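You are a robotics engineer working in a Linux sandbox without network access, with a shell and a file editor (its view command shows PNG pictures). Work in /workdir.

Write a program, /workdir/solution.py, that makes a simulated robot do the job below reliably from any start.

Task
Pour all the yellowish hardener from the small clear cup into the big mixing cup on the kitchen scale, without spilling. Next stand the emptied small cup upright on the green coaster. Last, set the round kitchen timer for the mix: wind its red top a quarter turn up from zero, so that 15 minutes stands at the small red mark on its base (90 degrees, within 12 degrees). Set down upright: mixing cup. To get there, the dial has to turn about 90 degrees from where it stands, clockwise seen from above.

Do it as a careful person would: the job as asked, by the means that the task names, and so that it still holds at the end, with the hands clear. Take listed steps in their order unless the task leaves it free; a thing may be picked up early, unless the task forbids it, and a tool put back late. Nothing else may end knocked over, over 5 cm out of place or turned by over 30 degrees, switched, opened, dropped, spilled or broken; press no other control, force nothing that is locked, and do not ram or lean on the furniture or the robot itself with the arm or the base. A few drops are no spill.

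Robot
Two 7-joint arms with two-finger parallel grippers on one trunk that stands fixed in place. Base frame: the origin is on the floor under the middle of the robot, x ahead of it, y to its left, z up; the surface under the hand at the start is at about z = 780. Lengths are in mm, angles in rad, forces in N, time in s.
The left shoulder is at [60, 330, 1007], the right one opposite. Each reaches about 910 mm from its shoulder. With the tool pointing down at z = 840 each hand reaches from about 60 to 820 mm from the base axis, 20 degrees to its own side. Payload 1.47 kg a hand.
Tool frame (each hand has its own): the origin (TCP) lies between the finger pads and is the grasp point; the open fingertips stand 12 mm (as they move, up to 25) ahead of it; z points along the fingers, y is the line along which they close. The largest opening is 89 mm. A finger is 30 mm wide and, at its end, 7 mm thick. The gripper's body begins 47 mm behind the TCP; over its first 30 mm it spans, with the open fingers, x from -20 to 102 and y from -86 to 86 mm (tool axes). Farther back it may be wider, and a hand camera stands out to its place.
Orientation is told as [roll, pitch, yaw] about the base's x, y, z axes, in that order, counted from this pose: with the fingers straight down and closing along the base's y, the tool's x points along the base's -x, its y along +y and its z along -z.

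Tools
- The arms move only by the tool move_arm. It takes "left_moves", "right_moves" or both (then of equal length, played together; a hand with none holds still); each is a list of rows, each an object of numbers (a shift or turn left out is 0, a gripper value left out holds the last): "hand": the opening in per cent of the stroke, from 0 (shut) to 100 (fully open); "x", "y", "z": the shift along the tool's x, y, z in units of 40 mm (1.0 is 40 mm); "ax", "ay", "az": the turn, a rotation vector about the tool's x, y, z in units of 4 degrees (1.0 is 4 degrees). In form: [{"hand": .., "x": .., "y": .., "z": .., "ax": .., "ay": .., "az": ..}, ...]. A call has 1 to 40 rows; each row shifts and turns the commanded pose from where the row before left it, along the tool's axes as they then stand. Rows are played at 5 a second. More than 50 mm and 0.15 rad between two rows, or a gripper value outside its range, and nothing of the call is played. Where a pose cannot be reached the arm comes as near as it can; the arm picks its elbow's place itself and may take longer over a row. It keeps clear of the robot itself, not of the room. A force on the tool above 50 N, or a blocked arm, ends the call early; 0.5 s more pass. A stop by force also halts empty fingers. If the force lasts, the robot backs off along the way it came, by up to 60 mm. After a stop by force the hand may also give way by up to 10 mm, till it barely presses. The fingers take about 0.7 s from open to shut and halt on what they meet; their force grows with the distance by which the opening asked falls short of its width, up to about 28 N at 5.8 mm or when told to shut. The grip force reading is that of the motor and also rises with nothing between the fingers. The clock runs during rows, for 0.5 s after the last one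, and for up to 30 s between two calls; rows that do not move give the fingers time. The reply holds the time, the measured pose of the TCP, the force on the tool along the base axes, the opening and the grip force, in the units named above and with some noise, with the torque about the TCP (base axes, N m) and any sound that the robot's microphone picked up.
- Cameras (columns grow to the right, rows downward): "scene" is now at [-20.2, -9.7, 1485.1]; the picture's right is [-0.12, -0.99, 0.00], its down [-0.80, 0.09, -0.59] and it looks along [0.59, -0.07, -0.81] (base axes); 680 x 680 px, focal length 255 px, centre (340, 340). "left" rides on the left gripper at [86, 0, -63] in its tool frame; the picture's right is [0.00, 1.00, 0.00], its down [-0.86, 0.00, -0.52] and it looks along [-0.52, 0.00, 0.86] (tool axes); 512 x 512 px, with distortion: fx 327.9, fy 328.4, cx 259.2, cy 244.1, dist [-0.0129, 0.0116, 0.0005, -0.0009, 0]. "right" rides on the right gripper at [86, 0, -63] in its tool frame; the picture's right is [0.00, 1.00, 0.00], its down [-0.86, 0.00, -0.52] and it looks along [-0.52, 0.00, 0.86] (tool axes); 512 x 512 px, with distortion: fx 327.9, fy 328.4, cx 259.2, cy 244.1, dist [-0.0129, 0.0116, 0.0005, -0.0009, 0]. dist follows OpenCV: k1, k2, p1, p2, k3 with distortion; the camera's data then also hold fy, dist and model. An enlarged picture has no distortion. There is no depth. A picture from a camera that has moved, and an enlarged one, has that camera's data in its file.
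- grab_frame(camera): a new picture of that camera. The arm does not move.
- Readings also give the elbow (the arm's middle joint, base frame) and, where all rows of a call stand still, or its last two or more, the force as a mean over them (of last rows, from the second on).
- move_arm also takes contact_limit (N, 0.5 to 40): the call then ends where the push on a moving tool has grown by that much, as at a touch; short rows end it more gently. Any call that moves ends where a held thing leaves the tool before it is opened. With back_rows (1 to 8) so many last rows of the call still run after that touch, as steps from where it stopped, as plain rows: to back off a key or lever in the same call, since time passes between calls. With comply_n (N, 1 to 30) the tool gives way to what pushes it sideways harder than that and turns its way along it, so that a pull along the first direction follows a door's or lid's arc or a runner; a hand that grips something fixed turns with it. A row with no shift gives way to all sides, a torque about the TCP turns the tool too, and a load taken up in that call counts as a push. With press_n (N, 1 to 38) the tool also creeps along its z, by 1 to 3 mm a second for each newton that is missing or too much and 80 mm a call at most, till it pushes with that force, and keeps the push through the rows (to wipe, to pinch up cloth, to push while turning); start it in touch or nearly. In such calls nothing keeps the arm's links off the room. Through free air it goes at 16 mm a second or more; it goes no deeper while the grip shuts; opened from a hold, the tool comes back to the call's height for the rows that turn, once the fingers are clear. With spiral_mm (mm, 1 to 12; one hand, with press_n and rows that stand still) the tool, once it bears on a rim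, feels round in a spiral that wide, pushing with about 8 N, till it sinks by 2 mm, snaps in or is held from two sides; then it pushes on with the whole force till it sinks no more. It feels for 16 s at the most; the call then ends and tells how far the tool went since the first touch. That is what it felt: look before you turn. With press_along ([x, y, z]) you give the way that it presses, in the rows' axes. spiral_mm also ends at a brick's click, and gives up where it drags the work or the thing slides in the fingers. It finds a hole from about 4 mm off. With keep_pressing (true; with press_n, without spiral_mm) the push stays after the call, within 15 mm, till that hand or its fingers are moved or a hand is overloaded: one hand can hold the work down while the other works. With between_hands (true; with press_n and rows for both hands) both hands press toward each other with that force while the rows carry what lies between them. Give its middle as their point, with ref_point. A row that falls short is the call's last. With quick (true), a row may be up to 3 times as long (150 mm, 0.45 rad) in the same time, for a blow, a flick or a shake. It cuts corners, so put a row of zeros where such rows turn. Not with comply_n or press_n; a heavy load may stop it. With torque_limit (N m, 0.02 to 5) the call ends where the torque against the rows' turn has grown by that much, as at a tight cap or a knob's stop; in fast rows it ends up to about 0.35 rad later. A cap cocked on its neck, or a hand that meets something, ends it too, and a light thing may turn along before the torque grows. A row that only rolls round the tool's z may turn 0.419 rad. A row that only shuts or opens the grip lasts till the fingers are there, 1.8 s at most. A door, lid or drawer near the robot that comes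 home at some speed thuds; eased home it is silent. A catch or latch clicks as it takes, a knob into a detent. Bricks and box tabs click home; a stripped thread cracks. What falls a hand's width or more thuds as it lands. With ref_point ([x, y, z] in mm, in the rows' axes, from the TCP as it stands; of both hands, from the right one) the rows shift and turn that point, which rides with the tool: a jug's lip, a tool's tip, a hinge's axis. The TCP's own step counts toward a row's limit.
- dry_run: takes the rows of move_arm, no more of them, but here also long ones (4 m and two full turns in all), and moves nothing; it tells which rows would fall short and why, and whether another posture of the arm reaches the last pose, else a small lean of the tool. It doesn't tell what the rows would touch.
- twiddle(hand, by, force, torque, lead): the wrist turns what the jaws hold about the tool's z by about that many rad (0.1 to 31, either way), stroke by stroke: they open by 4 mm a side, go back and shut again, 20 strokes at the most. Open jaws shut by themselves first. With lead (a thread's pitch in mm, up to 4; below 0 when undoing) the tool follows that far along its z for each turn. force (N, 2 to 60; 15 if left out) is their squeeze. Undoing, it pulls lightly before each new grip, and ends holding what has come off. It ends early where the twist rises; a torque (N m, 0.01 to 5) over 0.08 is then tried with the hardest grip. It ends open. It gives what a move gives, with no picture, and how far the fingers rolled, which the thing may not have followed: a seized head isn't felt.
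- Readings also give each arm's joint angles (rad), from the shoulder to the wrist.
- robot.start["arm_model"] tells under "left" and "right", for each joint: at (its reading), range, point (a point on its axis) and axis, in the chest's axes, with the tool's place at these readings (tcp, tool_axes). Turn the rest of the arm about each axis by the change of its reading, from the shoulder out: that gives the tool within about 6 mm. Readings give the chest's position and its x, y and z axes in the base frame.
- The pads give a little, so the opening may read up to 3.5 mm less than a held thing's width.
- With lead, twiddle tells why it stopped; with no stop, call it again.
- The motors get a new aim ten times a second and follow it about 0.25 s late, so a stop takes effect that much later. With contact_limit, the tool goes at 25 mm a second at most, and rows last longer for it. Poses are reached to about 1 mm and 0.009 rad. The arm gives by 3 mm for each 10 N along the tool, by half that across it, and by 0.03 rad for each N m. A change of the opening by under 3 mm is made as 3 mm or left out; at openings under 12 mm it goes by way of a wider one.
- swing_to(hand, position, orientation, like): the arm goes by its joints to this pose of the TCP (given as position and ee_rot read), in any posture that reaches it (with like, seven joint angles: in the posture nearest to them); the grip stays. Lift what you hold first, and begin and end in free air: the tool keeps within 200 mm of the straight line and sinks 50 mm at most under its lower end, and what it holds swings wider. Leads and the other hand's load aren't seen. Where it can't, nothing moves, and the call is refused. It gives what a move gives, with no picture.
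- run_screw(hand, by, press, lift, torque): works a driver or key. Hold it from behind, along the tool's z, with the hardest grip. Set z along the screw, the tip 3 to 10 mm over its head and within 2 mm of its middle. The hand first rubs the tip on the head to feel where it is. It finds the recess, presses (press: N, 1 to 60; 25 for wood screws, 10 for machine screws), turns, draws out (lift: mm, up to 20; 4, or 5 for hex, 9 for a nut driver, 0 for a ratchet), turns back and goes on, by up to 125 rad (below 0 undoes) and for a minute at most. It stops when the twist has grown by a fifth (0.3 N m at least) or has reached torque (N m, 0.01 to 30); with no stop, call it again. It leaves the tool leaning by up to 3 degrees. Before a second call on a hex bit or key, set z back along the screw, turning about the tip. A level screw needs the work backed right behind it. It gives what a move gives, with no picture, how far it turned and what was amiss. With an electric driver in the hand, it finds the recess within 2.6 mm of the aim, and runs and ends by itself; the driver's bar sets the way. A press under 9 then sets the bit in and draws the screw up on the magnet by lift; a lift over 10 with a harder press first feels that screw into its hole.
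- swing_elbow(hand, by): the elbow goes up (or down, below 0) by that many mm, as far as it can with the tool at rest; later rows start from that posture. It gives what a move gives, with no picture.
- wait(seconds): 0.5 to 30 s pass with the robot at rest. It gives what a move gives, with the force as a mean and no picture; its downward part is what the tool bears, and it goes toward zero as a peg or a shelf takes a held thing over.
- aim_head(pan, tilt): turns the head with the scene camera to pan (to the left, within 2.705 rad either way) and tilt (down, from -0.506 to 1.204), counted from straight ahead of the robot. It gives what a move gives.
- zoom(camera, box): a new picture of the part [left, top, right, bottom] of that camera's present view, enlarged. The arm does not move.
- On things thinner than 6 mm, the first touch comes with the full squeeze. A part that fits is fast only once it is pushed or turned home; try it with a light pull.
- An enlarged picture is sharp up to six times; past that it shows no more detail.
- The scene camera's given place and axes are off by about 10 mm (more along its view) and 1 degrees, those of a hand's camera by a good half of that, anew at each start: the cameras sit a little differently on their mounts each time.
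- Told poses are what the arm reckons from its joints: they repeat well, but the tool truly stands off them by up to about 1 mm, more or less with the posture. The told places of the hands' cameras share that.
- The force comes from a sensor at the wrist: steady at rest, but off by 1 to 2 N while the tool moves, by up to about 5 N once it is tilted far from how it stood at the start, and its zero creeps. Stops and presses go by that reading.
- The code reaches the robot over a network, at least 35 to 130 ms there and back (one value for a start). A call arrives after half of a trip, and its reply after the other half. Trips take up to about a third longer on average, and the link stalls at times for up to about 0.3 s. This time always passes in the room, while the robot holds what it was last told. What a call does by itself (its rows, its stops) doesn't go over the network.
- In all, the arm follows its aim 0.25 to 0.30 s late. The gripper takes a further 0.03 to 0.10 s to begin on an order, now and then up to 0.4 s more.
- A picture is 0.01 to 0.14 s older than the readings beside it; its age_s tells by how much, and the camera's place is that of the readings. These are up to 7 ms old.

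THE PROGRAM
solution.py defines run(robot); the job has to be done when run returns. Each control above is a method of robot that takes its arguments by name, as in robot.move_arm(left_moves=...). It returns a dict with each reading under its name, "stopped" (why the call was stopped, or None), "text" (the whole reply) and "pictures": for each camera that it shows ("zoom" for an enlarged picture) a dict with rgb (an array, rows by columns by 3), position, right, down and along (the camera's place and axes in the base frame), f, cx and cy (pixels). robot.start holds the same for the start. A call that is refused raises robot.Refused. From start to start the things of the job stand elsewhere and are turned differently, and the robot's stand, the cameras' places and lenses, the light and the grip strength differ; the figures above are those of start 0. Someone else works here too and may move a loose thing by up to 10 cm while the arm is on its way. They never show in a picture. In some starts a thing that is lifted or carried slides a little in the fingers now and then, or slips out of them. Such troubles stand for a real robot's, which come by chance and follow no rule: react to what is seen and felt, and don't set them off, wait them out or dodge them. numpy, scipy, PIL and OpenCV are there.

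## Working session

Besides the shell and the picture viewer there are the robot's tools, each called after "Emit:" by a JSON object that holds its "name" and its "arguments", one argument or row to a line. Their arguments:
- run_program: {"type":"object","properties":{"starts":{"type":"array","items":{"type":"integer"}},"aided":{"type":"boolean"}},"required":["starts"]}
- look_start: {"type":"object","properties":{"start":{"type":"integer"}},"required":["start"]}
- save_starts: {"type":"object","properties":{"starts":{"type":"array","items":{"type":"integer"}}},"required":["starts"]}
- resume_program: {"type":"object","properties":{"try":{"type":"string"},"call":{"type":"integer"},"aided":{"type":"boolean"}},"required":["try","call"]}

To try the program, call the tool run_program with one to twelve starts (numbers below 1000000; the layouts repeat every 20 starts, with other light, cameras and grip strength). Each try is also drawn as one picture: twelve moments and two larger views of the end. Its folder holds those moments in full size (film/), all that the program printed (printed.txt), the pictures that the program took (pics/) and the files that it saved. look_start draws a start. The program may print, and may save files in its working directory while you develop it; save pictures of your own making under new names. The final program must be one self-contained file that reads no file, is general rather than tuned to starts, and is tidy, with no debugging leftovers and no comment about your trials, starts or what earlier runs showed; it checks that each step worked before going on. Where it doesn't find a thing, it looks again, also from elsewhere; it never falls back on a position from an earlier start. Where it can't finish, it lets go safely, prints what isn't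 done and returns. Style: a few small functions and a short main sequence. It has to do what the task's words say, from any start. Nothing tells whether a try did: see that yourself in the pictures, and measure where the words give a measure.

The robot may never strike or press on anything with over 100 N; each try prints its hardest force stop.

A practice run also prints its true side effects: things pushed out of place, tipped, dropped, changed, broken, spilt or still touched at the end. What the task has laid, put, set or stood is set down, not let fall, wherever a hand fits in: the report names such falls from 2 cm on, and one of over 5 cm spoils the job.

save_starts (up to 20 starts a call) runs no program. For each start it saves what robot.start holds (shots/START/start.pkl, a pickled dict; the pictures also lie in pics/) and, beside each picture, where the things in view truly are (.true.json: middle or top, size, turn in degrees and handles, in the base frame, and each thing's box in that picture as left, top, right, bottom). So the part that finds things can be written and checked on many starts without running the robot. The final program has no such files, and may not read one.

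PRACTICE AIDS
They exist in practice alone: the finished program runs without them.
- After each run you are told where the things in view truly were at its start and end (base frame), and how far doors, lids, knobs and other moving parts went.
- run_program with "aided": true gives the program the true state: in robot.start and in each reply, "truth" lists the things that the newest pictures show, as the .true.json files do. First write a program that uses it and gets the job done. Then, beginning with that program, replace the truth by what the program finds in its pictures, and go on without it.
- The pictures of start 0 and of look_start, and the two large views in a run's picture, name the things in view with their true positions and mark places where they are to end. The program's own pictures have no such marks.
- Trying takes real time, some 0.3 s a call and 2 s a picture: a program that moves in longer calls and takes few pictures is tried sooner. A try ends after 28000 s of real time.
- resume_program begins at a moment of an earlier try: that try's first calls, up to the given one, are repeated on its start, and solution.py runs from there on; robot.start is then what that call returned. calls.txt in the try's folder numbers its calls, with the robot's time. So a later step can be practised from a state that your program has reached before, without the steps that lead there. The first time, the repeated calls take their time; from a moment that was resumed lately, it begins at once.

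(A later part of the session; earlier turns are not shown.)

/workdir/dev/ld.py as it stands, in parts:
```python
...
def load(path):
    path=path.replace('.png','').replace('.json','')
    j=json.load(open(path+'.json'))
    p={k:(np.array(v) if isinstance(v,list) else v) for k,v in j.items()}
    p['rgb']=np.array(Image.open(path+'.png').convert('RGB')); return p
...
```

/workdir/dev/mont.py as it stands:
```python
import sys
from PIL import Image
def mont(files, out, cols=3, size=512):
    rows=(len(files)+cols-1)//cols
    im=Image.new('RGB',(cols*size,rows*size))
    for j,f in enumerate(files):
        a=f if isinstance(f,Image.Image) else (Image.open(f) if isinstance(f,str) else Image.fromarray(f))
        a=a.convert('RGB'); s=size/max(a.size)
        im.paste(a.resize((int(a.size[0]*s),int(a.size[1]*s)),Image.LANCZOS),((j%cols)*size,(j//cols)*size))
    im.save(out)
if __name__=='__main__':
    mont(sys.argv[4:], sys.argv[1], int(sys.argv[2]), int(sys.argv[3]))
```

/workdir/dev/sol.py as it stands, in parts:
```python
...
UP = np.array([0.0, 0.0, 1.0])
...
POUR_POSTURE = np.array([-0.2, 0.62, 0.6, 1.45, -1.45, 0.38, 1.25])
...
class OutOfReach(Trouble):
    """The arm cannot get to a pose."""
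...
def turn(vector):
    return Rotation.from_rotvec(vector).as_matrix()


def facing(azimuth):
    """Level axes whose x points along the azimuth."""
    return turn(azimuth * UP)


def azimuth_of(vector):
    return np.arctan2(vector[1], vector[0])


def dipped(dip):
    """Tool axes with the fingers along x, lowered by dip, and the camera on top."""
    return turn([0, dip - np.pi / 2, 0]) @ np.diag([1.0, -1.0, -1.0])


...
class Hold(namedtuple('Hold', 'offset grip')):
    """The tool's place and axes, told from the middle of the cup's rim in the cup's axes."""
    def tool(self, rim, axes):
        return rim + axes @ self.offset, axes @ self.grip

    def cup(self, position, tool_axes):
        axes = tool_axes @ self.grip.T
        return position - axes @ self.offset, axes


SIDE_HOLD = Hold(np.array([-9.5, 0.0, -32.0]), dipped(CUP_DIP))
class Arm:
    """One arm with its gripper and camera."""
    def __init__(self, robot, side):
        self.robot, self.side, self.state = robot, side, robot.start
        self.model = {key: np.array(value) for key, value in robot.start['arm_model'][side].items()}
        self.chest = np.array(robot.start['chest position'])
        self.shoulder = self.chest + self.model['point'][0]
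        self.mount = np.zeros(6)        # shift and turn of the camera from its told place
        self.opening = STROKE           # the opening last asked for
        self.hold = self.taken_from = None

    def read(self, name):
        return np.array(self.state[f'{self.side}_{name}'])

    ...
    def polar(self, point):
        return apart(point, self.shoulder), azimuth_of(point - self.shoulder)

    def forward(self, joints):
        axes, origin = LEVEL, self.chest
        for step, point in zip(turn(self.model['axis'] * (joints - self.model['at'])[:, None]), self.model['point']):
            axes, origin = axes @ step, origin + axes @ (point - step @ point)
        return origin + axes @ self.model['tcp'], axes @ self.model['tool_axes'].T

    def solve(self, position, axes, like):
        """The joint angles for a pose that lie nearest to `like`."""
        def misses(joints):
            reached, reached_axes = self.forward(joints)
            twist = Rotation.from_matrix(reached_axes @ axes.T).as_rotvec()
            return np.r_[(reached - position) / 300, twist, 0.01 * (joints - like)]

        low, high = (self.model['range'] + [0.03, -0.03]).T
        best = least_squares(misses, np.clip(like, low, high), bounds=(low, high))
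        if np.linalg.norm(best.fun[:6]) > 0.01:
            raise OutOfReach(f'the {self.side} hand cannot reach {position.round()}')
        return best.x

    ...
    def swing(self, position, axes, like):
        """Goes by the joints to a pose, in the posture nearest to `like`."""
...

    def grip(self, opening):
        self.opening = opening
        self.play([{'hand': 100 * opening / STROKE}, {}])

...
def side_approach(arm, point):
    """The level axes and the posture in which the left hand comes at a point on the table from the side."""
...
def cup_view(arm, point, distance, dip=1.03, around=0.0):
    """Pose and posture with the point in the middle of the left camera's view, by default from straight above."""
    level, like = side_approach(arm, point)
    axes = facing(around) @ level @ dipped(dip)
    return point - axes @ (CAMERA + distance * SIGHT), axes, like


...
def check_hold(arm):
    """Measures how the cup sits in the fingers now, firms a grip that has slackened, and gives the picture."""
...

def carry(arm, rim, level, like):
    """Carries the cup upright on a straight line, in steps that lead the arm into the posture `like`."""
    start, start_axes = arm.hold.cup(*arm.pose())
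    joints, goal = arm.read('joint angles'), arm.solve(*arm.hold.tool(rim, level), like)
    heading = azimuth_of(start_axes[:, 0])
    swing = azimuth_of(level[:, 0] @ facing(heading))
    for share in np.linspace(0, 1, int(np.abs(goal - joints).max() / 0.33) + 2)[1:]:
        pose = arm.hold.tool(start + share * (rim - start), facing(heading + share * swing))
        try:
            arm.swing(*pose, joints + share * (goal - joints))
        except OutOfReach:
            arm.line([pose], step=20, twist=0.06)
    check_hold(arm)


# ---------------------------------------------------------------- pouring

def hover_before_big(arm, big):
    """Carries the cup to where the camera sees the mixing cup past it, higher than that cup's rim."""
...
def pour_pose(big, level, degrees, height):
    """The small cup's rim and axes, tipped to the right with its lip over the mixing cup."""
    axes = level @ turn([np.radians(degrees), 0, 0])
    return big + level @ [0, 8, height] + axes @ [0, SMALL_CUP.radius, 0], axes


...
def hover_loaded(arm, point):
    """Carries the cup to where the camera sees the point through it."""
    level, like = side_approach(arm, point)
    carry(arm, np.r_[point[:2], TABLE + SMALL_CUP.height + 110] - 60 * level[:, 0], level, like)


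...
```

```bash
cd /workdir; sed -n '/^ *2[89] /,/^ *7[0-4] /p' runs/017_start8/log.txt | grep -v "SEE foot\|SEE small" | cut -c1-175; echo; sed -n '/^ *3[6-9] /,/^ *9[0-4] /p' runs/017_start17/log.txt | grep -v "SEE foot\|SEE small" | cut -c1-190 | head -60
```

```text
 28  26.7 move_arm left [395.2, 100.4, 835.7] w 76.0 g 0.1 F [-0.1, 0.0, 0.3] q [-0.48, 0.64, 0.41, 2.39, -1.82, -0.84, 0.23] 
 29  27.9 move_arm left [394.9, 100.8, 836.7] w 72.4 g 15.2 F [-0.4, 0.8, 2.9] q [-0.48, 0.64, 0.41, 2.39, -1.82, -0.84, 0.23] 
 30  29.1 move_arm left [395.3, 100.2, 855.3] w 72.4 g 14.5 F [-0.2, 0.0, -0.7] q [-0.47, 0.58, 0.41, 2.39, -1.83, -0.86, 0.3] 
 31  29.1 HOLD [-12.9, -1.1, -29.0] [0.0, 0.9, -0.0] true [-4.7, -0.1, 14.5] 0
 32  31.8 move_arm left [395.8, 100.4, 936.5] w 72.4 g 14.2 F [-0.5, -0.2, -0.6] q [-0.46, 0.32, 0.43, 2.36, -1.91, -1.0, 0.59] 
 35  32.9 HEAD mixing cup [874.0, 135.0, 964.0] 0.34 err [25.0, 0.0, 0.0]
 36  34.3 swing_to left [496.6, 152.6, 993.2] w 72.4 g 14.6 F [0.0, 0.1, -0.7] q [-0.52, 0.12, 0.38, 2.38, -1.61, -0.89, 0.76] 
 37  35.6 swing_to left [600.0, 202.6, 1049.9] w 72.4 g 15.1 F [0.0, 0.0, -1.4] q [-0.48, 0.01, 0.38, 2.27, -1.39, -0.52, 1.03] 
 38  35.6 HOLD [-14.1, -0.5, -29.1] [-0.1, 1.0, 0.0] true [-4.5, -0.1, 14.2] 0
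 39  35.6 SEE mixing cup 130 [849.8, 135.9, 964.1] score 0.93 err [0.8, 0.9, 0.1] 0.4s
 40  38.3 swing_to left [677.5, 196.4, 1061.4] w 72.4 g 14.9 F [0.1, 0.0, -1.1] q [-0.33, 0.14, 0.37, 2.13, -0.97, -0.27, 0.77] 
 41  39.7 swing_to left [756.1, 191.5, 1073.8] w 72.0 g 13.5 F [0.3, 0.3, -1.0] q [-0.31, 0.36, 0.47, 1.74, -1.38, 0.06, 1.22] 
 42  41.1 swing_to left [834.8, 185.1, 1084.8] w 72.0 g 13.3 F [0.1, 0.1, -1.5] q [-0.27, 0.65, 0.64, 1.36, -1.4, 0.42, 1.17] 
 43  41.1 SLID [3.0, 0.0, 1.0] tilt 1 [847.0, 185.0, 1075.0]
 43  41.1 HOLD [-16.3, -0.0, -31.2] [-0.2, 2.0, 0.0] true [-2.6, 0.3, 15.4] 1
 44  41.1 SEE mixing cup 40 [851.9, 136.2, 965.2] score 0.56 err [2.9, 1.2, 1.2] 0.2s
 45  46.0 move_arm left [834.6, 196.5, 1062.6] w 72.0 g 14.0 F [0.1, 0.2, -1.5] q [-0.03, 0.64, 0.44, 1.36, -1.7, 0.73, 0.96] 
 46  46.0 HOLD [-16.8, 0.5, -31.3] [-0.2, 2.0, 0.0] true [-2.2, 0.9, 15.4] 40
 47  54.6 move_arm left [833.8, 174.9, 1063.5] w 72.0 g 13.0 F [0.1, 0.0, -0.8] q [0.22, 0.73, 0.27, 1.35, -2.05, 1.09, 0.54] 
 48  54.6 HOLD [-15.0, 1.3, -33.3] [-0.2, 2.0, 0.0] true [-2.0, 0.5, 15.1] 90
 49  58.8 move_arm left [836.2, 150.7, 1080.2] w 72.0 g 12.9 F [0.2, 0.0, -0.8] q [0.34, 0.78, 0.13, 1.34, -2.24, 1.19, 0.25] 
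 50  58.8 HOLD [-15.2, 1.0, -33.0] [0.4, 1.2, -0.0] true [-2.1, -0.0, 15.8] 120
 52  68.3 HOLD [-15.1, 1.0, -33.0] [0.5, 1.3, -0.0] true [-2.0, 0.2, 15.8] 120
 52  68.3 LIQUID 0.000
 53  76.9 move_arm left [835.8, 187.0, 1081.0] w 71.3 g 11.4 F [0.1, 0.0, -0.7] q [-0.27, 0.65, 0.63, 1.36, -1.41, 0.41, 1.19] 
 54  78.3 swing_to left [770.1, 192.3, 1072.1] w 71.3 g 11.6 F [0.1, 0.1, -0.4] q [-0.32, 0.41, 0.5, 1.68, -1.46, 0.12, 1.32] 
 55  79.6 swing_to left [704.5, 198.0, 1063.8] w 71.3 g 11.4 F [0.3, 0.1, -0.6] q [-0.54, 0.26, 0.63, 1.86, -1.76, -0.07, 1.55] 
 56  79.6 REFUSED swing_to it found no way there; nothing moved
 57  81.2 move_arm left [640.0, 202.9, 1054.0] w 71.3 g 11.5 F [-0.5, -0.1, -0.3] q [-1.22, 0.31, 1.35, 1.98, -2.39, -0.1, 2.01] 
 58  81.2 REFUSED swing_to it found no way there; nothing moved
 59  82.8 move_arm left [574.5, 208.8, 1046.6] w 71.3 g 11.2 F [0.0, 0.3, -0.4] q [-1.68, 0.45, 1.78, 2.17, -2.49, -0.13, 1.95] 
 60  82.8 SLID [3.0, -0.0, -0.0] tilt 2 [587.0, 202.0, 1040.0]
 60  82.8 HOLD [-17.5, -0.3, -34.9] [-0.9, 3.6, 0.0] true [1.0, 0.1, 15.7] 2
 63  84.9 HEAD coaster [305.0, -57.0, 789.0] 1.00 err [17.0, -5.0, 0.0]
 64  86.7 swing_to left [523.8, 172.2, 1025.4] w 71.3 g 11.3 F [0.1, -0.1, -0.5] q [-1.61, 0.7, 1.72, 2.31, -2.39, -0.15, 1.5] 
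 65  87.8 swing_to left [472.9, 135.9, 1005.1] w 71.3 g 11.5 F [0.0, 0.3, 0.2] q [-1.52, 0.75, 1.62, 2.36, -2.34, -0.29, 1.27] 
 66  89.9 swing_to left [423.2, 98.2, 984.9] w 71.3 g 11.6 F [-0.1, -0.5, -0.3] q [-0.94, 0.2, 0.91, 2.47, -1.7, -0.92, 0.61] 
 67  91.5 swing_to left [373.5, 59.0, 965.1] w 66.1 g 0.0 F [-0.2, -0.1, 0.3] q [-0.54, 0.27, 0.62, 2.42, -1.8, -0.99, 0.56] 
 67  91.5 TEXT ['heard: thud']
 67  91.5 STOP stopped (left hand): the held thing left the tool; the commanded pose is now the measured one
 68  92.7 move_arm left [373.5, 59.1, 965.1] w 88.7 g 0.1 F [-0.3, -0.1, 0.3] q [-0.54, 0.27, 0.62, 2.42, -1.8, -0.99, 0.56] 
 69  95.5 move_arm left [371.6, 128.9, 1040.6] w 88.7 g 0.1 F [0.0, 0.0, 0.3] q [-0.63, 0.06, 0.51, 2.33, -1.97, -1.28, 0.78] 
 72  96.7 HEAD small cup [270.0, -51.0, 869.5] 0.25 err [-75.0, 96.0, -5.5]

 36  32.9 swing_to left [336.9, 120.6, 974.0] w 72.0 g 15.9 F [-0.5, 0.3, -0.4] q [-0.38, 0.09, 0.27, 2.52, -1.94, -1.17, 0.57] 
 37  34.0 swing_to left [432.8, 147.8, 1012.6] w 72.0 g 15.8 F [-0.4, 0.1, -1.0] q [-0.41, -0.06, 0.22, 2.52, -1.68, -1.0, 0.8] 
 38  35.2 swing_to left [529.8, 171.3, 1050.3] w 71.3 g 14.9 F [-0.2, 0.3, -1.1] q [-0.45, -0.18, 0.36, 2.46, -1.39, -0.63, 1.02] 
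 39  35.2 HOLD [-16.0, -1.8, -29.2] [0.2, 1.2, -0.0] true [-2.9, 0.6, 16.0] 1
 40  35.2 SEE mixing cup 130 [798.9, 85.2, 963.3] score 0.98 err [-0.1, 0.2, -0.7] 0.5s
 41  37.9 swing_to left [615.1, 158.8, 1061.3] w 71.3 g 15.1 F [0.0, -0.1, -1.4] q [-0.39, -0.02, 0.45, 2.29, -1.07, -0.35, 0.88] 
 42  37.9 REFUSED swing_to it found no way there; nothing moved
 43  39.7 move_arm left [699.7, 147.1, 1073.6] w 71.3 g 14.8 F [0.0, 0.3, -1.0] q [0.62, 0.18, -0.3, 2.09, 0.31, -0.2, -0.2] 
 44  43.8 swing_to left [785.9, 134.8, 1084.4] w 71.3 g 14.7 F [-0.1, -0.1, -0.9] q [0.11, 0.81, 0.72, 0.93, 1.82, -0.76, -2.14] DEV [0.35, 0.31, 0.11, -0.61, 3.26, -1.11, -3.44]
 45  43.8 HOLD [-16.6, -1.4, -29.2] [0.1, -0.3, -0.0] true [-1.9, -0.0, 16.0] 0
 46  43.8 SEE mixing cup 40 [800.7, 87.3, 963.9] score 0.66 err [1.7, 2.3, -0.1] 0.2s
 47  48.6 move_arm left [786.8, 146.7, 1062.4] w 71.3 g 14.9 F [0.3, -0.2, -0.9] q [0.4, 1.09, 0.54, 0.53, 1.57, -1.02, -2.62] 
 48  48.6 HOLD [-17.6, -0.5, -28.2] [0.1, -0.3, -0.0] true [-1.9, -0.6, 17.1] 40
 49  57.6 move_arm left [778.0, 131.7, 1063.0] w 71.5 g 14.4 F [-0.1, -0.3, -0.7] q [0.62, 1.25, -0.03, 0.51, 1.55, -1.05, -2.86] 
 50  57.6 HOLD [-15.6, 1.2, -30.3] [0.1, -0.3, -0.0] true [-2.3, -0.0, 16.7] 84
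 51  59.3 move_arm left [778.0, 131.9, 1063.1] w 71.5 g 14.0 F [-0.1, -0.3, -0.6] q [0.62, 1.25, -0.03, 0.51, 1.55, -1.05, -2.86] 
 51  59.3 TEXT ['left hand out of reach, approached as far as the arm can: row 1 (row 1: the arm is stretched; short by 3.0 mm and 0.035 rad)']
 52  59.3 HOLD [-15.6, 1.0, -30.4] [0.1, -0.3, -0.0] true [-2.2, 0.1, 16.6] 84
 54  68.5 HOLD [-15.4, 1.0, -30.9] [0.6, 0.9, -0.0] true [-2.2, 0.1, 16.6] 84
 54  68.5 LIQUID 0.064
 56  78.0 HOLD [-15.6, 1.1, -30.9] [0.7, 1.7, -0.0] true [-2.2, 0.1, 16.6] 84
 56  78.0 LIQUID 0.064
 58  87.5 HOLD [-15.8, 1.1, -31.0] [0.7, 1.9, 0.0] true [-2.2, 0.1, 16.6] 84
 58  87.5 LIQUID 0.063
 60  97.0 HOLD [-16.0, 1.2, -31.0] [0.8, 1.9, -0.0] true [-2.2, 0.1, 16.6] 84
 60  97.0 LIQUID 0.063
 62 106.4 HOLD [-15.9, 1.2, -31.0] [0.8, 2.0, -0.0] true [-2.2, 0.1, 16.6] 84
 62 106.4 LIQUID 0.063
 63 108.6 move_arm left [780.3, 126.6, 1065.7] w 71.5 g 14.2 F [0.0, -0.3, -0.5] q [0.63, 1.27, -0.07, 0.52, 1.49, -1.05, -2.9] 
 63 108.6 TEXT ['left hand out of reach, approached as far as the arm can: row 3 (row 3: the arm is stretched; short by 6.0 mm and 0.07 rad)']
 64 110.8 swing_to left [757.9, 103.9, 1033.4] w 71.3 g 15.0 F [0.0, -0.5, 0.0] q [0.5, 0.6, 0.04, 1.36, 1.9, -0.41, -1.72] 
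 65 112.1 swing_to left [737.0, 110.4, 1034.4] w 71.3 g 14.3 F [0.0, -0.3, 0.0] q [0.23, 0.5, 0.39, 1.63, 1.43, -0.47, -1.36] 
 66 113.3 swing_to left [716.2, 117.9, 1035.7] w 71.3 g 14.3 F [-0.1, -0.3, -0.1] q [0.09, 0.41, 0.52, 1.81, 1.24, -0.45, -1.19] 
 67 114.4 swing_to left [695.2, 124.7, 1037.4] w 71.3 g 14.7 F [-0.3, -0.2, 0.0] q [0.02, 0.31, 0.54, 1.99, 1.0, -0.41, -0.95] 
 68 115.6 swing_to left [674.6, 132.4, 1038.8] w 71.3 g 14.6 F [0.2, 0.1, -0.1] q [-0.04, 0.21, 0.51, 2.17, 0.63, -0.36, -0.59] 
 69 117.1 swing_to left [653.9, 137.5, 1040.2] w 71.3 g 14.2 F [-0.3, -0.7, -0.2] q [-0.15, 0.13, 0.52, 2.3, 0.19, -0.36, -0.2] 
 70 118.4 swing_to left [633.1, 145.8, 1041.6] w 71.3 g 14.8 F [-0.3, -0.1, 0.0] q [-0.16, 0.05, 0.4, 2.37, -0.26, -0.37, 0.19] 
 71 119.6 swing_to left [612.5, 152.1, 1042.1] w 71.3 g 14.3 F [-0.2, 0.1, 0.0] q [-0.25, 0.0, 0.39, 2.4, -0.64, -0.4, 0.49] 
 72 120.7 swing_to left [591.7, 159.2, 1044.4] w 71.3 g 14.5 F [-0.2, -0.4, 0.2] q [-0.27, -0.05, 0.34, 2.43, -0.88, -0.45, 0.68] 
 73 121.9 swing_to left [570.8, 165.9, 1045.2] w 71.3 g 14.0 F [-0.2, 0.0, 0.2] q [-0.28, -0.09, 0.28, 2.45, -1.08, -0.51, 0.81] 
 74 123.4 swing_to left [551.1, 172.6, 1046.3] w 70.4 g 14.9 F [-0.1, -0.4, -0.1] q [-0.3, -0.13, 0.24, 2.48, -1.21, -0.58, 0.88] 
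 75 124.3 swing_to left [530.0, 180.1, 1048.3] w 70.4 g 14.6 F [-0.1, -0.3, 0.1] q [-0.48, -0.18, 0.36, 2.49, -1.34, -0.66, 0.98] 
 76 124.3 HOLD [-16.7, -1.9, -30.4] [1.3, 1.6, -0.0] true [-1.6, -0.6, 16.7] 0
 79 126.3 HEAD mixing cup [797.0, 78.0, 964.0] 1.00 err [-2.0, -7.0, 0.0]
 80 127.5 swing_to left [526.2, 172.4, 1048.6] w 70.4 g 14.7 F [-0.1, -0.4, 0.1] q [-0.47, -0.19, 0.36, 2.49, -1.36, -0.66, 1.01] 
 81 127.5 HOLD [-16.7, -2.0, -31.3] [1.0, 2.3, -0.0] true [-1.8, -0.4, 16.8] 0
 82 127.5 SEE mixing cup 130 [798.9, 85.0, 963.3] score 0.97 err [-0.1, 0.0, -0.7] 0.5s
 83 130.3 swing_to left [612.2, 159.9, 1060.0] w 70.4 g 14.5 F [-0.1, -0.4, 0.0] q [-0.41, -0.02, 0.48, 2.35, -0.91, -0.4, 0.74] 
 84 130.3 REFUSED swing_to it found no way there; nothing moved
 85 132.7 move_arm left [698.6, 146.1, 1072.1] w 70.4 g 14.3 F [-0.1, -0.2, -0.1] q [0.5, 0.18, -0.13, 2.08, 0.52, -0.23, -0.41] 
 86 137.3 swing_to left [784.4, 133.8, 1082.5] w 69.6 g 12.3 F [-0.1, -0.3, -0.2] q [-0.21, 0.49, 0.55, 1.56, -1.48, 0.31, 1.37] 
 87 137.3 SLID [5.0, 0.0, -3.0] tilt 2 [798.0, 133.0, 1079.0]
 87 137.3 HOLD [-17.3, -1.4, -37.2] [0.9, 3.8, 0.0] true [3.2, -0.1, 13.7] 2
 88 137.3 SEE mixing cup 40 [801.2, 86.4, 962.8] score 0.66 err [2.2, 1.4, -1.2] 0.2s
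 89 142.0 move_arm left [788.7, 150.5, 1057.4] w 69.6 g 12.8 F [0.1, -0.2, -0.4] q [0.01, 0.49, 0.41, 1.57, -1.78, 0.66, 1.12] 
```

View /workdir/runs/017_start8/film.png

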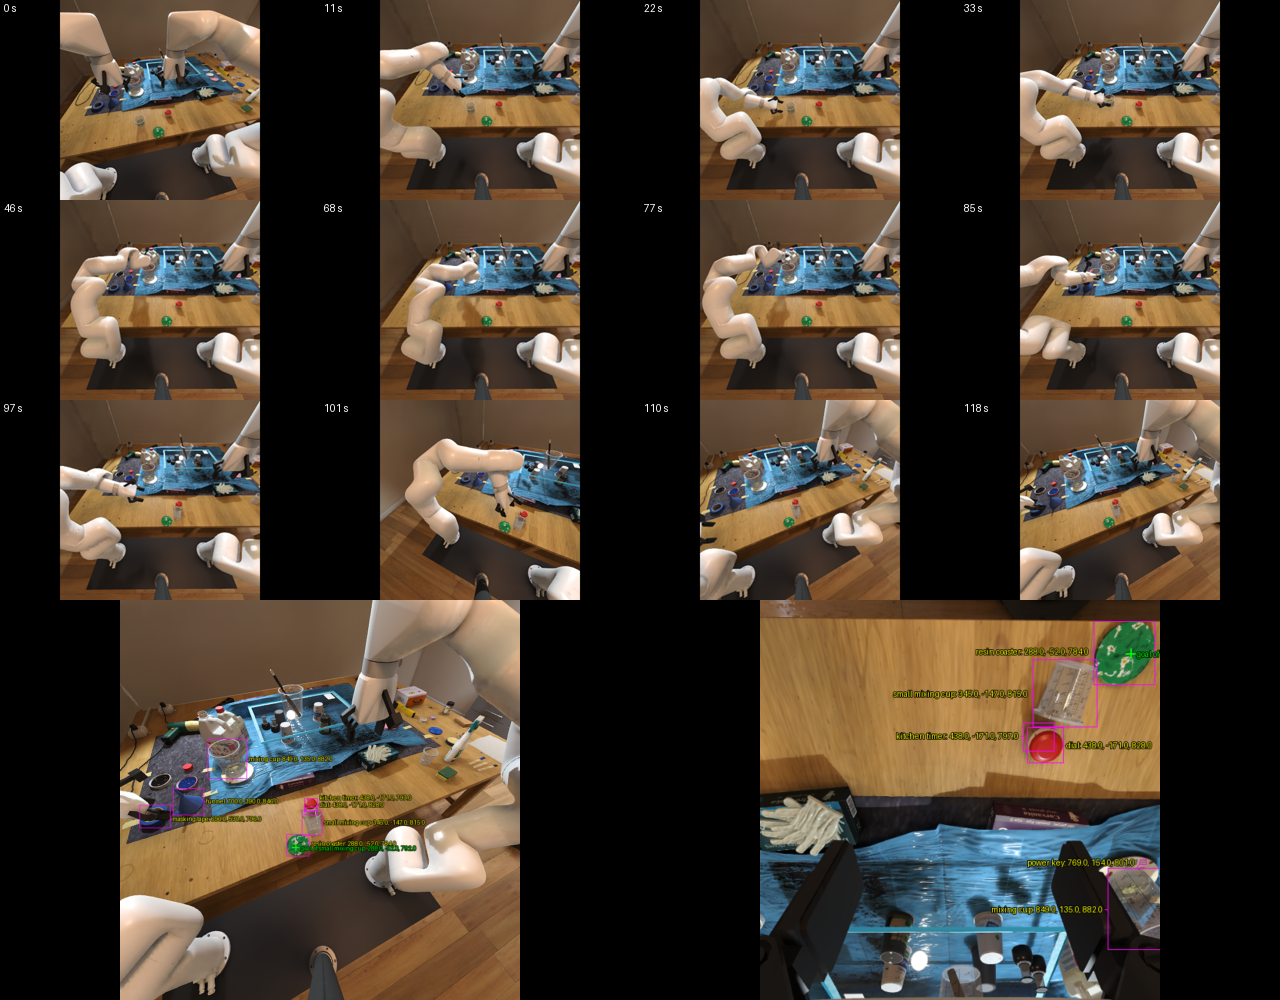

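```bash
cd /workdir && cat > dev/t14.py <<'E'
import sys,pickle,numpy as np
sys.path.insert(0,'dev')
from sol import *
np.set_printoptions(precision=2,suppress=True,linewidth=170)
class R: pass
r=R(); r.start=pickle.load(open('shots/17/start.pkl','rb')); arm=Arm(r,'left')
print(arm.model['range'].T); print(arm.model['axis']); print(arm.model['point'], arm.model['at'])
def path(q0,rim,level,like):
    hold=Hold(np.array([-16,-1.8,-29.2]),SIDE_HOLD.grip)
    start,sa=hold.cup(*arm.forward(q0)); goal=arm.solve(*hold.tool(rim,level),like)
    heading=azimuth_of(sa[:,0]); swing=azimuth_of(level[:,0]@facing(heading))
    for share in np.linspace(0,1,int(np.abs(goal-q0).max()/0.33)+2)[1:]:
        pose=hold.tool(start+share*(rim-start),facing(heading+share*swing)); qi=q0+share*(goal-q0)
        p,a=arm.forward(qi); c,ca=hold.cup(p,a)
        print(np.round(pose[0]),arm.solve(*pose,qi),'| joint line',np.round(p),'tilt %.1f'%np.degrees(np.arccos(ca[2,2])),qi)
big=np.array([799,85,964.]); level=facing(arm.polar(big)[1]+0.26)
path(np.array([-0.45,-0.18,0.36,2.46,-1.39,-0.63,1.02]),*pour_pose(big,level,0,150),POUR_POSTURE)
print()
radial=arm.polar(big)[1]; rim=big+facing(radial)@[-270,0,0]; rim[2]=1079
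path(np.array([-0.2,0.49,0.55,1.54,-1.36,0.33,1.24]),rim,facing(radial-0.25),np.array([-0.75-radial,0.45,0.55,2.1,-1.55,-0.6,0.75]))
E
python3 dev/t14.py; grep -h -B1 -A1 REFUSED runs/017_start{1,14,3,4}/log.txt | cut -c1-170 | head -50
```

```text
[[-3.05 -2.02 -3.05 -0.05 -3.05 -1.66 -3.05]
 [ 3.05  2.06  3.05  3.16  3.05  3.11  3.05]]
[[ 0.    0.   -1.  ]
 [ 0.71  0.71  0.  ]
 [ 0.17 -0.17 -0.97]
 [ 0.71  0.71  0.  ]
 [-0.66  0.66 -0.35]
 [ 0.71  0.71 -0.  ]
 [ 0.    0.    1.  ]]
[[ 60.  330.    0. ]
 [ 60.  330.    0. ]
 [ 11.3 378.5 284.8]
 [ 47.4 342.5 297.1]
 [256.1 134.6 488.3]
 [256.1 134.6 488.3]
 [309.9  80.8 391.3]] [ 0.78 -0.24  0.    1.45  0.    1.92 -2.36]
[ 593.  159. 1059.] [-0.41 -0.05  0.42  2.28 -1.33 -0.41  1.1 ] | joint line [ 602.  155. 1055.] tilt 3.6 [-0.4  -0.01  0.43  2.23 -1.39 -0.38  1.08]
[ 657.  151. 1067.] [-0.39  0.12  0.51  2.   -1.62 -0.15  1.47] | joint line [ 671.  141. 1066.] tilt 4.5 [-0.35  0.16  0.5   2.   -1.39 -0.13  1.13]
[ 721.  142. 1076.] [-0.32  0.29  0.55  1.83 -1.39  0.09  1.28] | joint line [ 733.  132. 1078.] tilt 3.3 [-0.3   0.33  0.57  1.77 -1.39  0.12  1.19]
[ 786.  134. 1085.] [-0.25  0.51  0.63  1.54 -1.39  0.37  1.24] | joint line [ 786.  134. 1085.] tilt nan [-0.25  0.51  0.63  1.54 -1.39  0.37  1.24]

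[ 701.  151. 1074.] [-0.31  0.21  0.48  1.91 -1.39 -0.01  1.28] | joint line [ 716.  146. 1083.] tilt 3.3 [-0.3   0.26  0.5   1.84 -1.39  0.01  1.19]
[ 614.  164. 1062.] [-0.41 -0.02  0.44  2.24 -1.27 -0.33  1.07] | joint line [ 628.  162. 1067.] tilt 3.2 [-0.4   0.03  0.44  2.15 -1.41 -0.31  1.13]
[ 528.  177. 1050.] [-0.51 -0.19  0.39  2.45 -1.44 -0.64  1.08] | joint line [ 528.  177. 1050.] tilt nan [-0.51 -0.19  0.39  2.45 -1.44 -0.64  1.08]
 55  81.9 swing_to left [723.8, 147.7, 1074.9] w 71.7 g 12.6 F [0.3, 0.4, -0.1] q [-0.27, 0.29, 0.48, 1.78, -1.76, 0.07, 1.65] 
 56  81.9 REFUSED swing_to it found no way there; nothing moved
 57  83.6 move_arm left [659.3, 158.4, 1068.2] w 71.7 g 13.5 F [0.0, 0.0, 0.0] q [-0.66, 0.18, 0.87, 1.87, -2.46, -0.08, 2.29] 
 58  83.6 REFUSED swing_to it found no way there; nothing moved
 59  85.2 move_arm left [594.5, 167.6, 1056.8] w 71.7 g 13.2 F [0.1, 0.2, -0.2] q [-1.54, 0.33, 1.78, 2.09, -2.67, -0.04, 2.3] 
 60  85.2 REFUSED swing_to it found no way there; nothing moved
 61  86.9 move_arm left [530.9, 178.2, 1050.2] w 71.7 g 13.0 F [0.1, 0.0, -0.1] q [-1.8, 0.54, 2.01, 2.28, -2.72, -0.1, 2.16] 
--
 67  92.1 swing_to left [493.3, 117.2, 1016.8] w 71.7 g 12.7 F [-0.1, 0.3, 0.1] q [-1.5, 0.76, 1.72, 2.37, -2.36, -0.09, 1.45] 
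 68  92.1 REFUSED swing_to it found no way there; nothing moved
 69  93.7 move_arm left [475.6, 87.3, 999.9] w 71.7 g 12.3 F [-0.3, 0.3, 0.2] q [-1.35, 0.8, 1.61, 2.34, -2.4, -0.16, 1.38] 
 70  93.7 REFUSED swing_to it found no way there; nothing moved
 71  95.2 move_arm left [456.5, 55.2, 982.9] w 71.7 g 12.9 F [-0.5, 0.4, 0.4] q [-1.19, 0.84, 1.51, 2.3, -2.43, -0.21, 1.32] 
--
 41  39.3 swing_to left [607.5, 201.5, 1059.5] w 70.3 g 15.1 F [-0.7, -0.3, -1.1] q [-0.56, -0.09, 0.55, 2.41, -0.87, -0.43, 0.69] 
 42  39.3 REFUSED swing_to it found no way there; nothing moved
 43  41.8 move_arm left [695.6, 196.4, 1069.7] w 70.3 g 14.9 F [-0.6, -0.5, -1.2] q [0.12, 0.16, 0.26, 2.1, 0.81, -0.29, -0.74] 
--
 56  83.5 swing_to left [723.1, 191.2, 1069.9] w 70.3 g 15.7 F [-0.7, -0.6, -0.7] q [-0.34, 0.26, 0.48, 1.83, -1.7, 0.07, 1.59] 
 57  83.5 REFUSED swing_to it found no way there; nothing moved
 58  85.0 move_arm left [657.5, 197.8, 1059.4] w 70.3 g 15.2 F [-0.5, -0.4, -0.7] q [-0.77, 0.15, 0.92, 1.9, -2.55, -0.08, 2.39] 
 59  85.0 REFUSED swing_to it found no way there; nothing moved
 60  86.5 move_arm left [591.8, 203.4, 1052.2] w 70.3 g 16.0 F [-0.5, -0.4, -0.5] q [-1.7, 0.32, 1.87, 2.12, -2.69, -0.06, 2.34] 
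 61  86.5 REFUSED swing_to it found no way there; nothing moved
 62  88.0 move_arm left [527.6, 210.0, 1042.5] w 70.3 g 15.7 F [0.1, -0.5, -0.5] q [-1.95, 0.52, 2.08, 2.32, -2.73, -0.1, 2.19] 
--
 68  92.9 swing_to left [492.2, 154.9, 1009.6] w 70.3 g 15.3 F [0.1, -0.1, -0.7] q [-1.62, 0.81, 1.73, 2.41, -2.42, -0.1, 1.45] 
 69  92.9 REFUSED swing_to it found no way there; nothing moved
 70  94.2 move_arm left [474.4, 128.3, 994.0] w 70.3 g 15.7 F [-0.2, -0.5, -0.5] q [-1.48, 0.85, 1.63, 2.38, -2.47, -0.18, 1.38] 
--
 40  37.6 swing_to left [679.1, 187.0, 1061.2] w 72.1 g 17.1 F [0.2, -1.3, -1.9] q [-0.24, 0.15, 0.29, 2.13, -0.92, -0.29, 0.71] 
 41  37.6 REFUSED swing_to it found no way there; nothing moved
 42  39.0 move_arm left [757.2, 187.4, 1073.3] w 72.1 g 17.0 F [0.7, -0.2, -1.0] q [0.4, 0.32, -0.3, 1.88, -0.51, -0.16, 0.56] 
--
 55  83.4 swing_to left [708.2, 156.1, 1063.8] w 70.4 g 13.7 F [0.7, -0.7, 0.7] q [-0.44, 0.3, 0.62, 1.82, -1.78, -0.04, 1.55] 
 56  83.4 REFUSED swing_to it found no way there; nothing moved
 57  84.9 move_arm left [642.4, 163.8, 1053.7] w 70.4 g 13.3 F [-0.2, -0.7, -0.2] q [-1.03, 0.3, 1.23, 1.93, -2.4, -0.1, 2.02] 
 58  84.9 REFUSED swing_to it found no way there; nothing moved
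 59  86.5 move_arm left [578.8, 173.6, 1046.3] w 70.4 g 13.1 F [0.4, -0.5, -0.3] q [-1.53, 0.45, 1.73, 2.14, -2.55, -0.09, 1.99] /workdir/dev/t14.py:15: RuntimeWarning: invalid value encountered in arccos
  print(np.round(pose[0]),arm.solve(*pose,qi),'| joint line',np.round(p),'tilt %.1f'%np.degrees(np.arccos(ca[2,2])),qi)
```

```bash
cd /workdir && sed -n 38,42p runs/017_start17/calls.txt && python3 - <<'E'
import pickle,json
s=pickle.load(open('/workdir/shots/17/start.pkl','rb'))
open('/workdir/dev/model.py','w').write('\nMODEL = '+repr(json.loads(json.dumps(s['arm_model'],default=lambda a:a.tolist())))+'\n')
E
cat > dev/r3.py <<'E'

def run(robot):
    np.set_printoptions(precision=2, suppress=True, linewidth=170)
    robot.start.setdefault('arm_model', MODEL)
    arm = Arm(robot, 'left'); arm.state = robot.wait(seconds=0.5); arm.opening = 66
    hold = Hold(np.array([-16, -1.8, -29.2]), SIDE_HOLD.grip)
    big = np.array([799, 85, 964.]); radial = arm.polar(big)[1]
    rim = big + facing(radial) @ [-270, 0, 0]; rim[2] = 1079
    A = hold.tool(rim, facing(radial - 0.25)); qa = arm.solve(*A, np.array([-0.75 - radial, 0.45, 0.55, 2.1, -1.55, -0.6, 0.75]))
    B = hold.tool(*pour_pose(big, facing(radial + 0.26), 0, 150)); qb = arm.solve(*B, POUR_POSTURE)
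    def go(tag, q, pose=None):
        t = arm.state['t']
        try: arm.swing(*(pose or arm.forward(q)), q); print(tag, 'ok %.1fs' % (arm.state['t'] - t), 'dq', arm.read('joint angles') - q, arm.read('width'))
        except OutOfReach as e: print(tag, 'REFUSED', q[4:6])
    mix = lambda s: qa + s * (qb - qa)
    go('A', qa, A); go('B', qb, B); go('A', qa, A); go('B', qb, B); go('A', qa, A)
    for s in (0.3, 0.9, 1, 0.9, 0.3, 0, 0.2, 0.4, 0.5, 0.6, 0.7, 0.8, 1, 0.8, 0.7, 0.6, 0.5, 0.4, 0.2, 0): go('s%.1f' % s, mix(s))
E
cat dev/sol.py dev/model.py dev/r3.py > solution.py
```

```text
38 35.2 s swing_to
39 35.3 s grab_frame
40 36.2 s grab_frame
41 37.9 s swing_to
42 39.7 s move_arm
```

Emit:
{"name": "resume_program", "arguments": {
  "try": "017_start17",
  "call": 40,
  "aided": true
}}

```text
start 17: the program ran to its end; ended at 64 s after 26 calls; force stops 0; side effects: cup small is still touched; picture: runs/018_start17/film.png
truly, at the start (base frame, mm): small mixing cup middle [236.0, 82.0, 825.0], turned -101.0 degrees; mixing cup middle [799.0, 85.0, 882.0], turned 75.0 degrees; resin coaster middle [261.0, -56.0, 784.0], turned -173.0 degrees; dial middle [263.0, -331.0, 828.0], turned to 0.0 degrees (shut 0.0, open 355.0)
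truly, at the end (base frame, mm): small mixing cup middle [539.0, 170.0, 1038.0], turned -9.0 degrees; mixing cup middle [799.0, 85.0, 882.0], turned 75.0 degrees; resin coaster middle [261.0, -56.0, 784.0], turned -173.0 degrees; dial middle [263.0, -331.0, 828.0], turned to 0.0 degrees (shut 0.0, open 355.0); funnel middle [650.0, 340.0, 846.0], turned 110.0 degrees; power key middle [719.0, 104.0, 801.0], slid to -0.0 (shut 0.0, open 2.0); tare key middle [736.0, 26.0, 801.0], slid to -0.0 (shut 0.0, open 2.0); kitchen scale middle [792.0, 79.0, 792.0], turned -78.0 degrees; masking tape middle [640.0, 480.0, 796.0], turned -90.0 degrees; kitchen timer middle [263.0, -331.0, 797.0], turned 161.0 degrees; filled coaster mould middle [820.0, 350.0, 790.0], turned -90.0 degrees
truly, parts that move: dial turns from 0 (shut) to 355 (open) degrees: 0 at the start, 0 to 0 on the way, 0 at the end; power key slides from 0 (shut) to 2 (open) mm: -0 at the start, -0 to -0 on the way, -0 at the end; tare key slides from 0 (shut) to 2 (open) mm: -0 at the start, -0 to -0 on the way, -0 at the end
A ok 0.9s dq [ 0.04  0.   -0.03  0.   -0.    0.01 -0.  ] 71.5
B REFUSED [-1.39  0.37]
A ok 0.9s dq [ 0.04  0.   -0.03 -0.   -0.    0.01 -0.  ] 71.5
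B REFUSED [-1.39  0.37]
A ok 0.8s dq [ 0.04  0.   -0.03 -0.   -0.    0.01 -0.  ] 71.5
s0.3 ok 1.9s dq [ 0.03  0.   -0.03 -0.   -0.01 -0.    0.01] 71.5
s0.9 ok 1.7s dq [-0.02  0.    0.02  0.   -0.02  0.    0.01] 71.5
s1.0 ok 0.9s dq [ 0.01 -0.01 -0.02  0.    0.   -0.01 -0.  ] 71.5
s0.9 ok 1.7s dq [-0.01  0.    0.01  0.   -0.01  0.01  0.  ] 71.5
s0.3 ok 1.5s dq [ 0.02  0.   -0.02  0.01  0.03 -0.   -0.03] 71.5
s0.0 ok 1.1s dq [ 0.05  0.   -0.04 -0.   -0.01  0.01  0.01] 71.5
s0.2 ok 1.0s dq [ 0.04  0.   -0.04  0.    0.    0.   -0.01] 71.5
s0.4 ok 1.0s dq [ 0.02  0.   -0.02 -0.01 -0.02  0.    0.02] 71.5
s0.5 ok 1.7s dq [ 0.05 -0.   -0.05 -0.01 -0.05 -0.01  0.05] 71.5
s0.6 ok 0.9s dq [ 0.04 -0.01 -0.05  0.01  0.03 -0.01 -0.02] 71.5
s0.7 ok 1.7s dq [ 0.07 -0.02 -0.08  0.01  0.05 -0.02 -0.03] 71.5
s0.8 ok 0.9s dq [ 0.02 -0.01 -0.03  0.    0.02 -0.01 -0.02] 71.5
s1.0 ok 1.2s dq [ 0.03 -0.01 -0.05  0.    0.03 -0.02 -0.01] 71.5
s0.8 ok 1.2s dq [-0.  0.  0.  0.  0.  0. -0.] 71.5
s0.7 ok 1.0s dq [ 0.03 -0.01 -0.04  0.    0.02 -0.01 -0.01] 71.5
s0.6 ok 0.9s dq [ 0.02 -0.   -0.03 -0.   -0.   -0.01  0.01] 71.5
s0.5 ok 1.1s dq [ 0.02 -0.   -0.02 -0.01 -0.02 -0.    0.02] 71.5
s0.4 ok 0.9s dq [ 0.02 -0.   -0.02  0.01  0.01  0.   -0.01] 71.5
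s0.2 ok 1.0s dq [ 0.03 -0.   -0.03  0.01  0.03  0.   -0.03] 71.5
s0.0 ok 1.0s dq [ 0.06 -0.   -0.05  0.01  0.01  0.01 -0.01] 70.8
```

```bash
cd /workdir && python3 - <<'E'
s=open('dev/sol.py').read()
def rep(a,b):
    global s
    assert s.count(a)==1,(s.count(a),a); s=s.replace(a,b)
def cut(a,b,new):
    global s
    i=s.index(a); j=s.index(b,i) if b else len(s); s=s[:i]+new+s[j:]
rep('''    def solve(self, position, axes, like):
        """The joint angles for a pose that lie nearest to `like`."""''','''    def solve(self, position, axes, like, pull=0.01):
        """The joint angles for a pose that lie nearest to `like`; a stronger pull toward it lets the pose give."""''')
rep("twist, 0.01 * (joints - like)]","twist, pull * (joints - like)]")
rep("best.fun[:6]) > 0.01:","best.fun[:6]) > pull:")
rep("    def grip(self,",'''    def travel(self, goal, goal_axes, like):
        """Goes to a pose along a straight line, in short swings that lead the arm into the posture `like`."""
        posture = self.solve(goal, goal_axes, like)
        for _ in range(30):
            joints, (position, axes) = self.read('joint angles'), self.pose()
            share = 1 / (np.abs(posture - joints).max() // 0.33 + 1)
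            spin = Rotation.from_matrix(axes.T @ goal_axes).as_rotvec()
            pose = position + share * (goal - position), axes @ turn(share * spin)
            step = self.solve(*pose, joints + share * (posture - joints), pull=0.2)
            try:
                self.swing(*self.forward(step), step)
            except OutOfReach:
                self.line([pose], step=20, twist=0.06)
            if share == 1:
                return
        raise OutOfReach(f'the {self.side} hand found no way to {goal.round()}')

    def grip(self,''')
cut("def carry(","# ---------------------------------------------------------------- pouring",'''def carry(arm, rim, level, like):
    arm.travel(*arm.hold.tool(rim, level), like)
    check_hold(arm)


''')
open('dev/sol.py','w').write(s)
E
cat > dev/fake.py <<'E'
import sys,pickle,numpy as np
sys.path.insert(0,'/workdir/dev')
import sol
from sol import *
np.set_printoptions(precision=2,suppress=True,linewidth=190)
class R: pass
r=R(); r.start=pickle.load(open('/workdir/shots/17/start.pkl','rb'))
class Fake(Arm):
    def __init__(s,side='left'): super().__init__(r,side); s.q=Arm.read(s,'joint angles'); s.trace=[]
    def read(s,n): return s.q.copy() if n=='joint angles' else s.forward(s.q)[0]
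    def pose(s): return s.forward(s.q)
    def swing(s,p,a,like):
        q=s.solve(p,a,like); s.trace+= [s.q+t*(q-s.q) for t in (.25,.5,.75,1)]; s.q=q
    def line(s,poses,**k):
        for p,a in poses: s.swing(p,a,s.q)
sol.check_hold=lambda arm:None
def layouts():
    import json
    for i in range(20):
        T={}
        for c in ('scene','left','right'):
            for t in json.load(open(f'/workdir/shots/{i}/pics/000_{c}.true.json'))['things']: T[t['name']]=np.array(t['centre'])
        yield i,T
E
cat > dev/t15.py <<'E'
from fake import *
def rep(a):
    c=[a.hold.cup(*a.forward(q)) for q in a.trace]; n=len(a.trace)//4; q=np.array(a.trace); a.trace=[]
    return 'n%d tilt%.1f z%.0f'%(n,max(np.degrees(np.arccos(min(1,x[1][2,2]))) for x in c),min(x[0][2] for x in c))
for i,T in layouts():
    a=Fake(); a.hold=SIDE_HOLD; cup=np.r_[T['small mixing cup'][:2],969.5]; big=np.r_[T['mixing cup'][:2],964]
    level,like=side_approach(a,cup); a.q=a.solve(*a.hold.tool(cup,level),like); o=[]
    hover_before_big(a,big); o.append(rep(a))
    carry(a,*pour_pose(big,facing(a.polar(big)[1]+0.26),0,150),POUR_POSTURE); o.append(rep(a))
    hover_before_big(a,big); o.append(rep(a))
    hover_loaded(a,T['resin coaster']); o.append(rep(a))
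    print(i,' | '.join(o))
a=Fake()
print('tool down at z=827: side family q6 / standard family q6,q4')
for x in (230,350,500,650,800):
    row=[]
    for y in (-300,-150,0,150,300,450):
        p=np.array([x,y,827.]); level,like=side_approach(a,p); d,radial=a.polar(p)
        try: q=a.solve(*cup_view(a,p+40*UP,270)); q=a.solve(p,level@dipped(np.pi/2),q); s1='%.1f,%.1f,%.1f'%(q[3],q[5],q[6])
        except OutOfReach: s1='---'
        try: q=a.solve(p,facing(radial)@dipped(np.pi/2),np.array([-radial,0.2,0,2.2,0,1.0,0])); s2='%.1f,%.1f,%.1f'%(q[3],q[5],q[6])
        except OutOfReach: s2='---'
        row.append('%14s/%-13s'%(s1,s2))
    print(x,''.join(row))
print(Fake('right').model['axis'])
E
cd dev && python3 t15.py
```

```text
0 n3 tilt1.1 z977 | n4 tilt0.7 z1081 | n4 tilt0.8 z1079 | n2 tilt1.6 z979
1 n3 tilt1.4 z980 | n4 tilt0.7 z1081 | n4 tilt0.7 z1079 | n2 tilt0.8 z979
2 n4 tilt1.1 z974 | n4 tilt0.7 z1081 | n4 tilt0.8 z1079 | n3 tilt1.0 z979
3 n2 tilt1.4 z981 | n4 tilt0.3 z1081 | n4 tilt0.4 z1079 | n4 tilt0.8 z979
4 n2 tilt0.8 z983 | n5 tilt0.3 z1081 | n4 tilt0.4 z1079 | n2 tilt1.3 z979
5 n2 tilt1.5 z981 | n4 tilt0.7 z1081 | n4 tilt0.7 z1079 | n4 tilt0.9 z979
6 n4 tilt1.4 z976 | n4 tilt0.8 z1082 | n3 tilt0.9 z1079 | n3 tilt1.0 z979
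7 n5 tilt1.1 z975 | n4 tilt0.7 z1081 | n4 tilt0.8 z1079 | n3 tilt1.4 z979
8 n2 tilt1.4 z981 | n4 tilt0.3 z1081 | n4 tilt0.4 z1079 | n2 tilt1.4 z979
9 n4 tilt1.0 z976 | n5 tilt0.3 z1081 | n4 tilt0.4 z1079 | n2 tilt1.3 z979
10 n2 tilt1.5 z981 | n4 tilt0.7 z1081 | n4 tilt0.7 z1079 | n3 tilt0.9 z979
11 n4 tilt1.4 z976 | n4 tilt0.7 z1081 | n4 tilt0.8 z1079 | n2 tilt1.5 z979
12 n2 tilt0.8 z984 | n4 tilt0.3 z1081 | n4 tilt0.4 z1079 | n2 tilt1.4 z979
13 n3 tilt1.0 z977 | n4 tilt0.3 z1081 | n4 tilt0.4 z1079 | n2 tilt1.0 z979
14 n4 tilt1.2 z977 | n4 tilt0.7 z1081 | n4 tilt0.8 z1079 | n2 tilt0.9 z979
15 n4 tilt1.4 z976 | n4 tilt0.7 z1081 | n4 tilt0.8 z1079 | n2 tilt1.3 z979
16 n3 tilt1.2 z977 | n4 tilt0.8 z1082 | n3 tilt0.9 z1079 | n2 tilt1.4 z979
17 n4 tilt1.1 z977 | n4 tilt0.7 z1081 | n4 tilt0.7 z1079 | n2 tilt1.4 z979
18 n3 tilt1.2 z977 | n4 tilt0.8 z1082 | n3 tilt0.9 z1079 | n3 tilt1.2 z979
19 n3 tilt1.1 z977 | n4 tilt0.7 z1081 | n4 tilt0.7 z1079 | n2 tilt0.9 z979
tool down at z=827: side family q6 / standard family q6,q4
230   1.3,1.2,-0.1/1.3,1.0,-0.0   1.3,-1.1,2.4/2.1,0.8,-0.0   2.0,-0.8,2.1/2.6,0.6,-0.0   2.6,-0.9,1.0/3.0,0.7,0.0    2.8,-0.8,0.9/3.1,1.5,-0.7   2.7,-0.8,1.0/3.1,0.8,0.0  
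350   1.0,1.3,-0.2/1.0,1.2,-0.0   0.7,-1.3,2.4/1.8,0.8,-0.0   1.7,-0.9,2.2/2.3,0.7,-0.0   2.2,-1.1,1.1/2.7,0.6,-0.0   2.4,-1.0,1.0/2.8,0.6,-0.0   2.3,-1.0,1.1/2.8,0.6,-0.0 
500            ---/---            1.3,1.2,-0.1/1.3,1.0,-0.0   0.9,-1.2,2.4/1.9,0.8,-0.0   1.5,-1.0,2.3/2.2,0.7,-0.0   1.7,-0.9,2.2/2.3,0.7,-0.0   1.6,-0.9,2.2/2.3,0.7,-0.0 
650            ---/---                     ---/---            1.1,1.3,-0.2/1.2,1.1,-0.0   1.5,1.2,-0.0/1.6,0.9,-0.0            ---/1.7,0.9,-0.0            ---/1.6,0.9,-0.0 
800            ---/---                     ---/---                     ---/---                     ---/---                     ---/---                     ---/---          
[[ 0.    0.    1.  ]
 [-0.76  0.66  0.  ]
 [-0.17 -0.2   0.96]
 [-0.68  0.73  0.03]
 [ 0.63  0.57  0.54]
 [-0.67  0.74 -0.  ]
 [ 0.   -0.   -1.  ]]
```

```bash
cd /workdir && ls runs/017_start8/pics | tail -42 | grep png | tr '\n' ' '; ls runs/017_start8/pics/*.true.json 2>/dev/null | tail -1; python3 - <<'E'
import glob,sys,json
sys.path.insert(0,'dev')
from mont import mont
a=sorted(glob.glob('runs/017_start8/pics/*_zoom.png'))[-3:]+sorted(glob.glob('runs/017_start8/pics/*_left.png'))[-9:][:5]
b=sorted(glob.glob('runs/012_start1/pics/*_zoom.png'))[-3:][:1]+sorted(glob.glob('runs/012_start1/pics/*_left.png'))[-8:][:1]
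mont(a[:1]+a[3:]+b,'/tmp/m.png',4,470)
f=sorted(glob.glob('runs/017_start8/pics/*.true.json'))
if f:
    for g in f[-8:]:
        print([t for t in json.load(open(g))['things'] if 'small' in t['name']])
E
```

```text
052_left.png 055_left.png 057_left.png 060_left.png 070_left.png 072_scene.png 073_zoom.png 083_scene.png 084_zoom.png 086_left.png 088_scene.png 089_zoom.png 091_left.png 093_scene.png 094_zoom.png 096_left.png 098_left.png 101_left.png 103_left.png 106_left.png 108_left.png 
```

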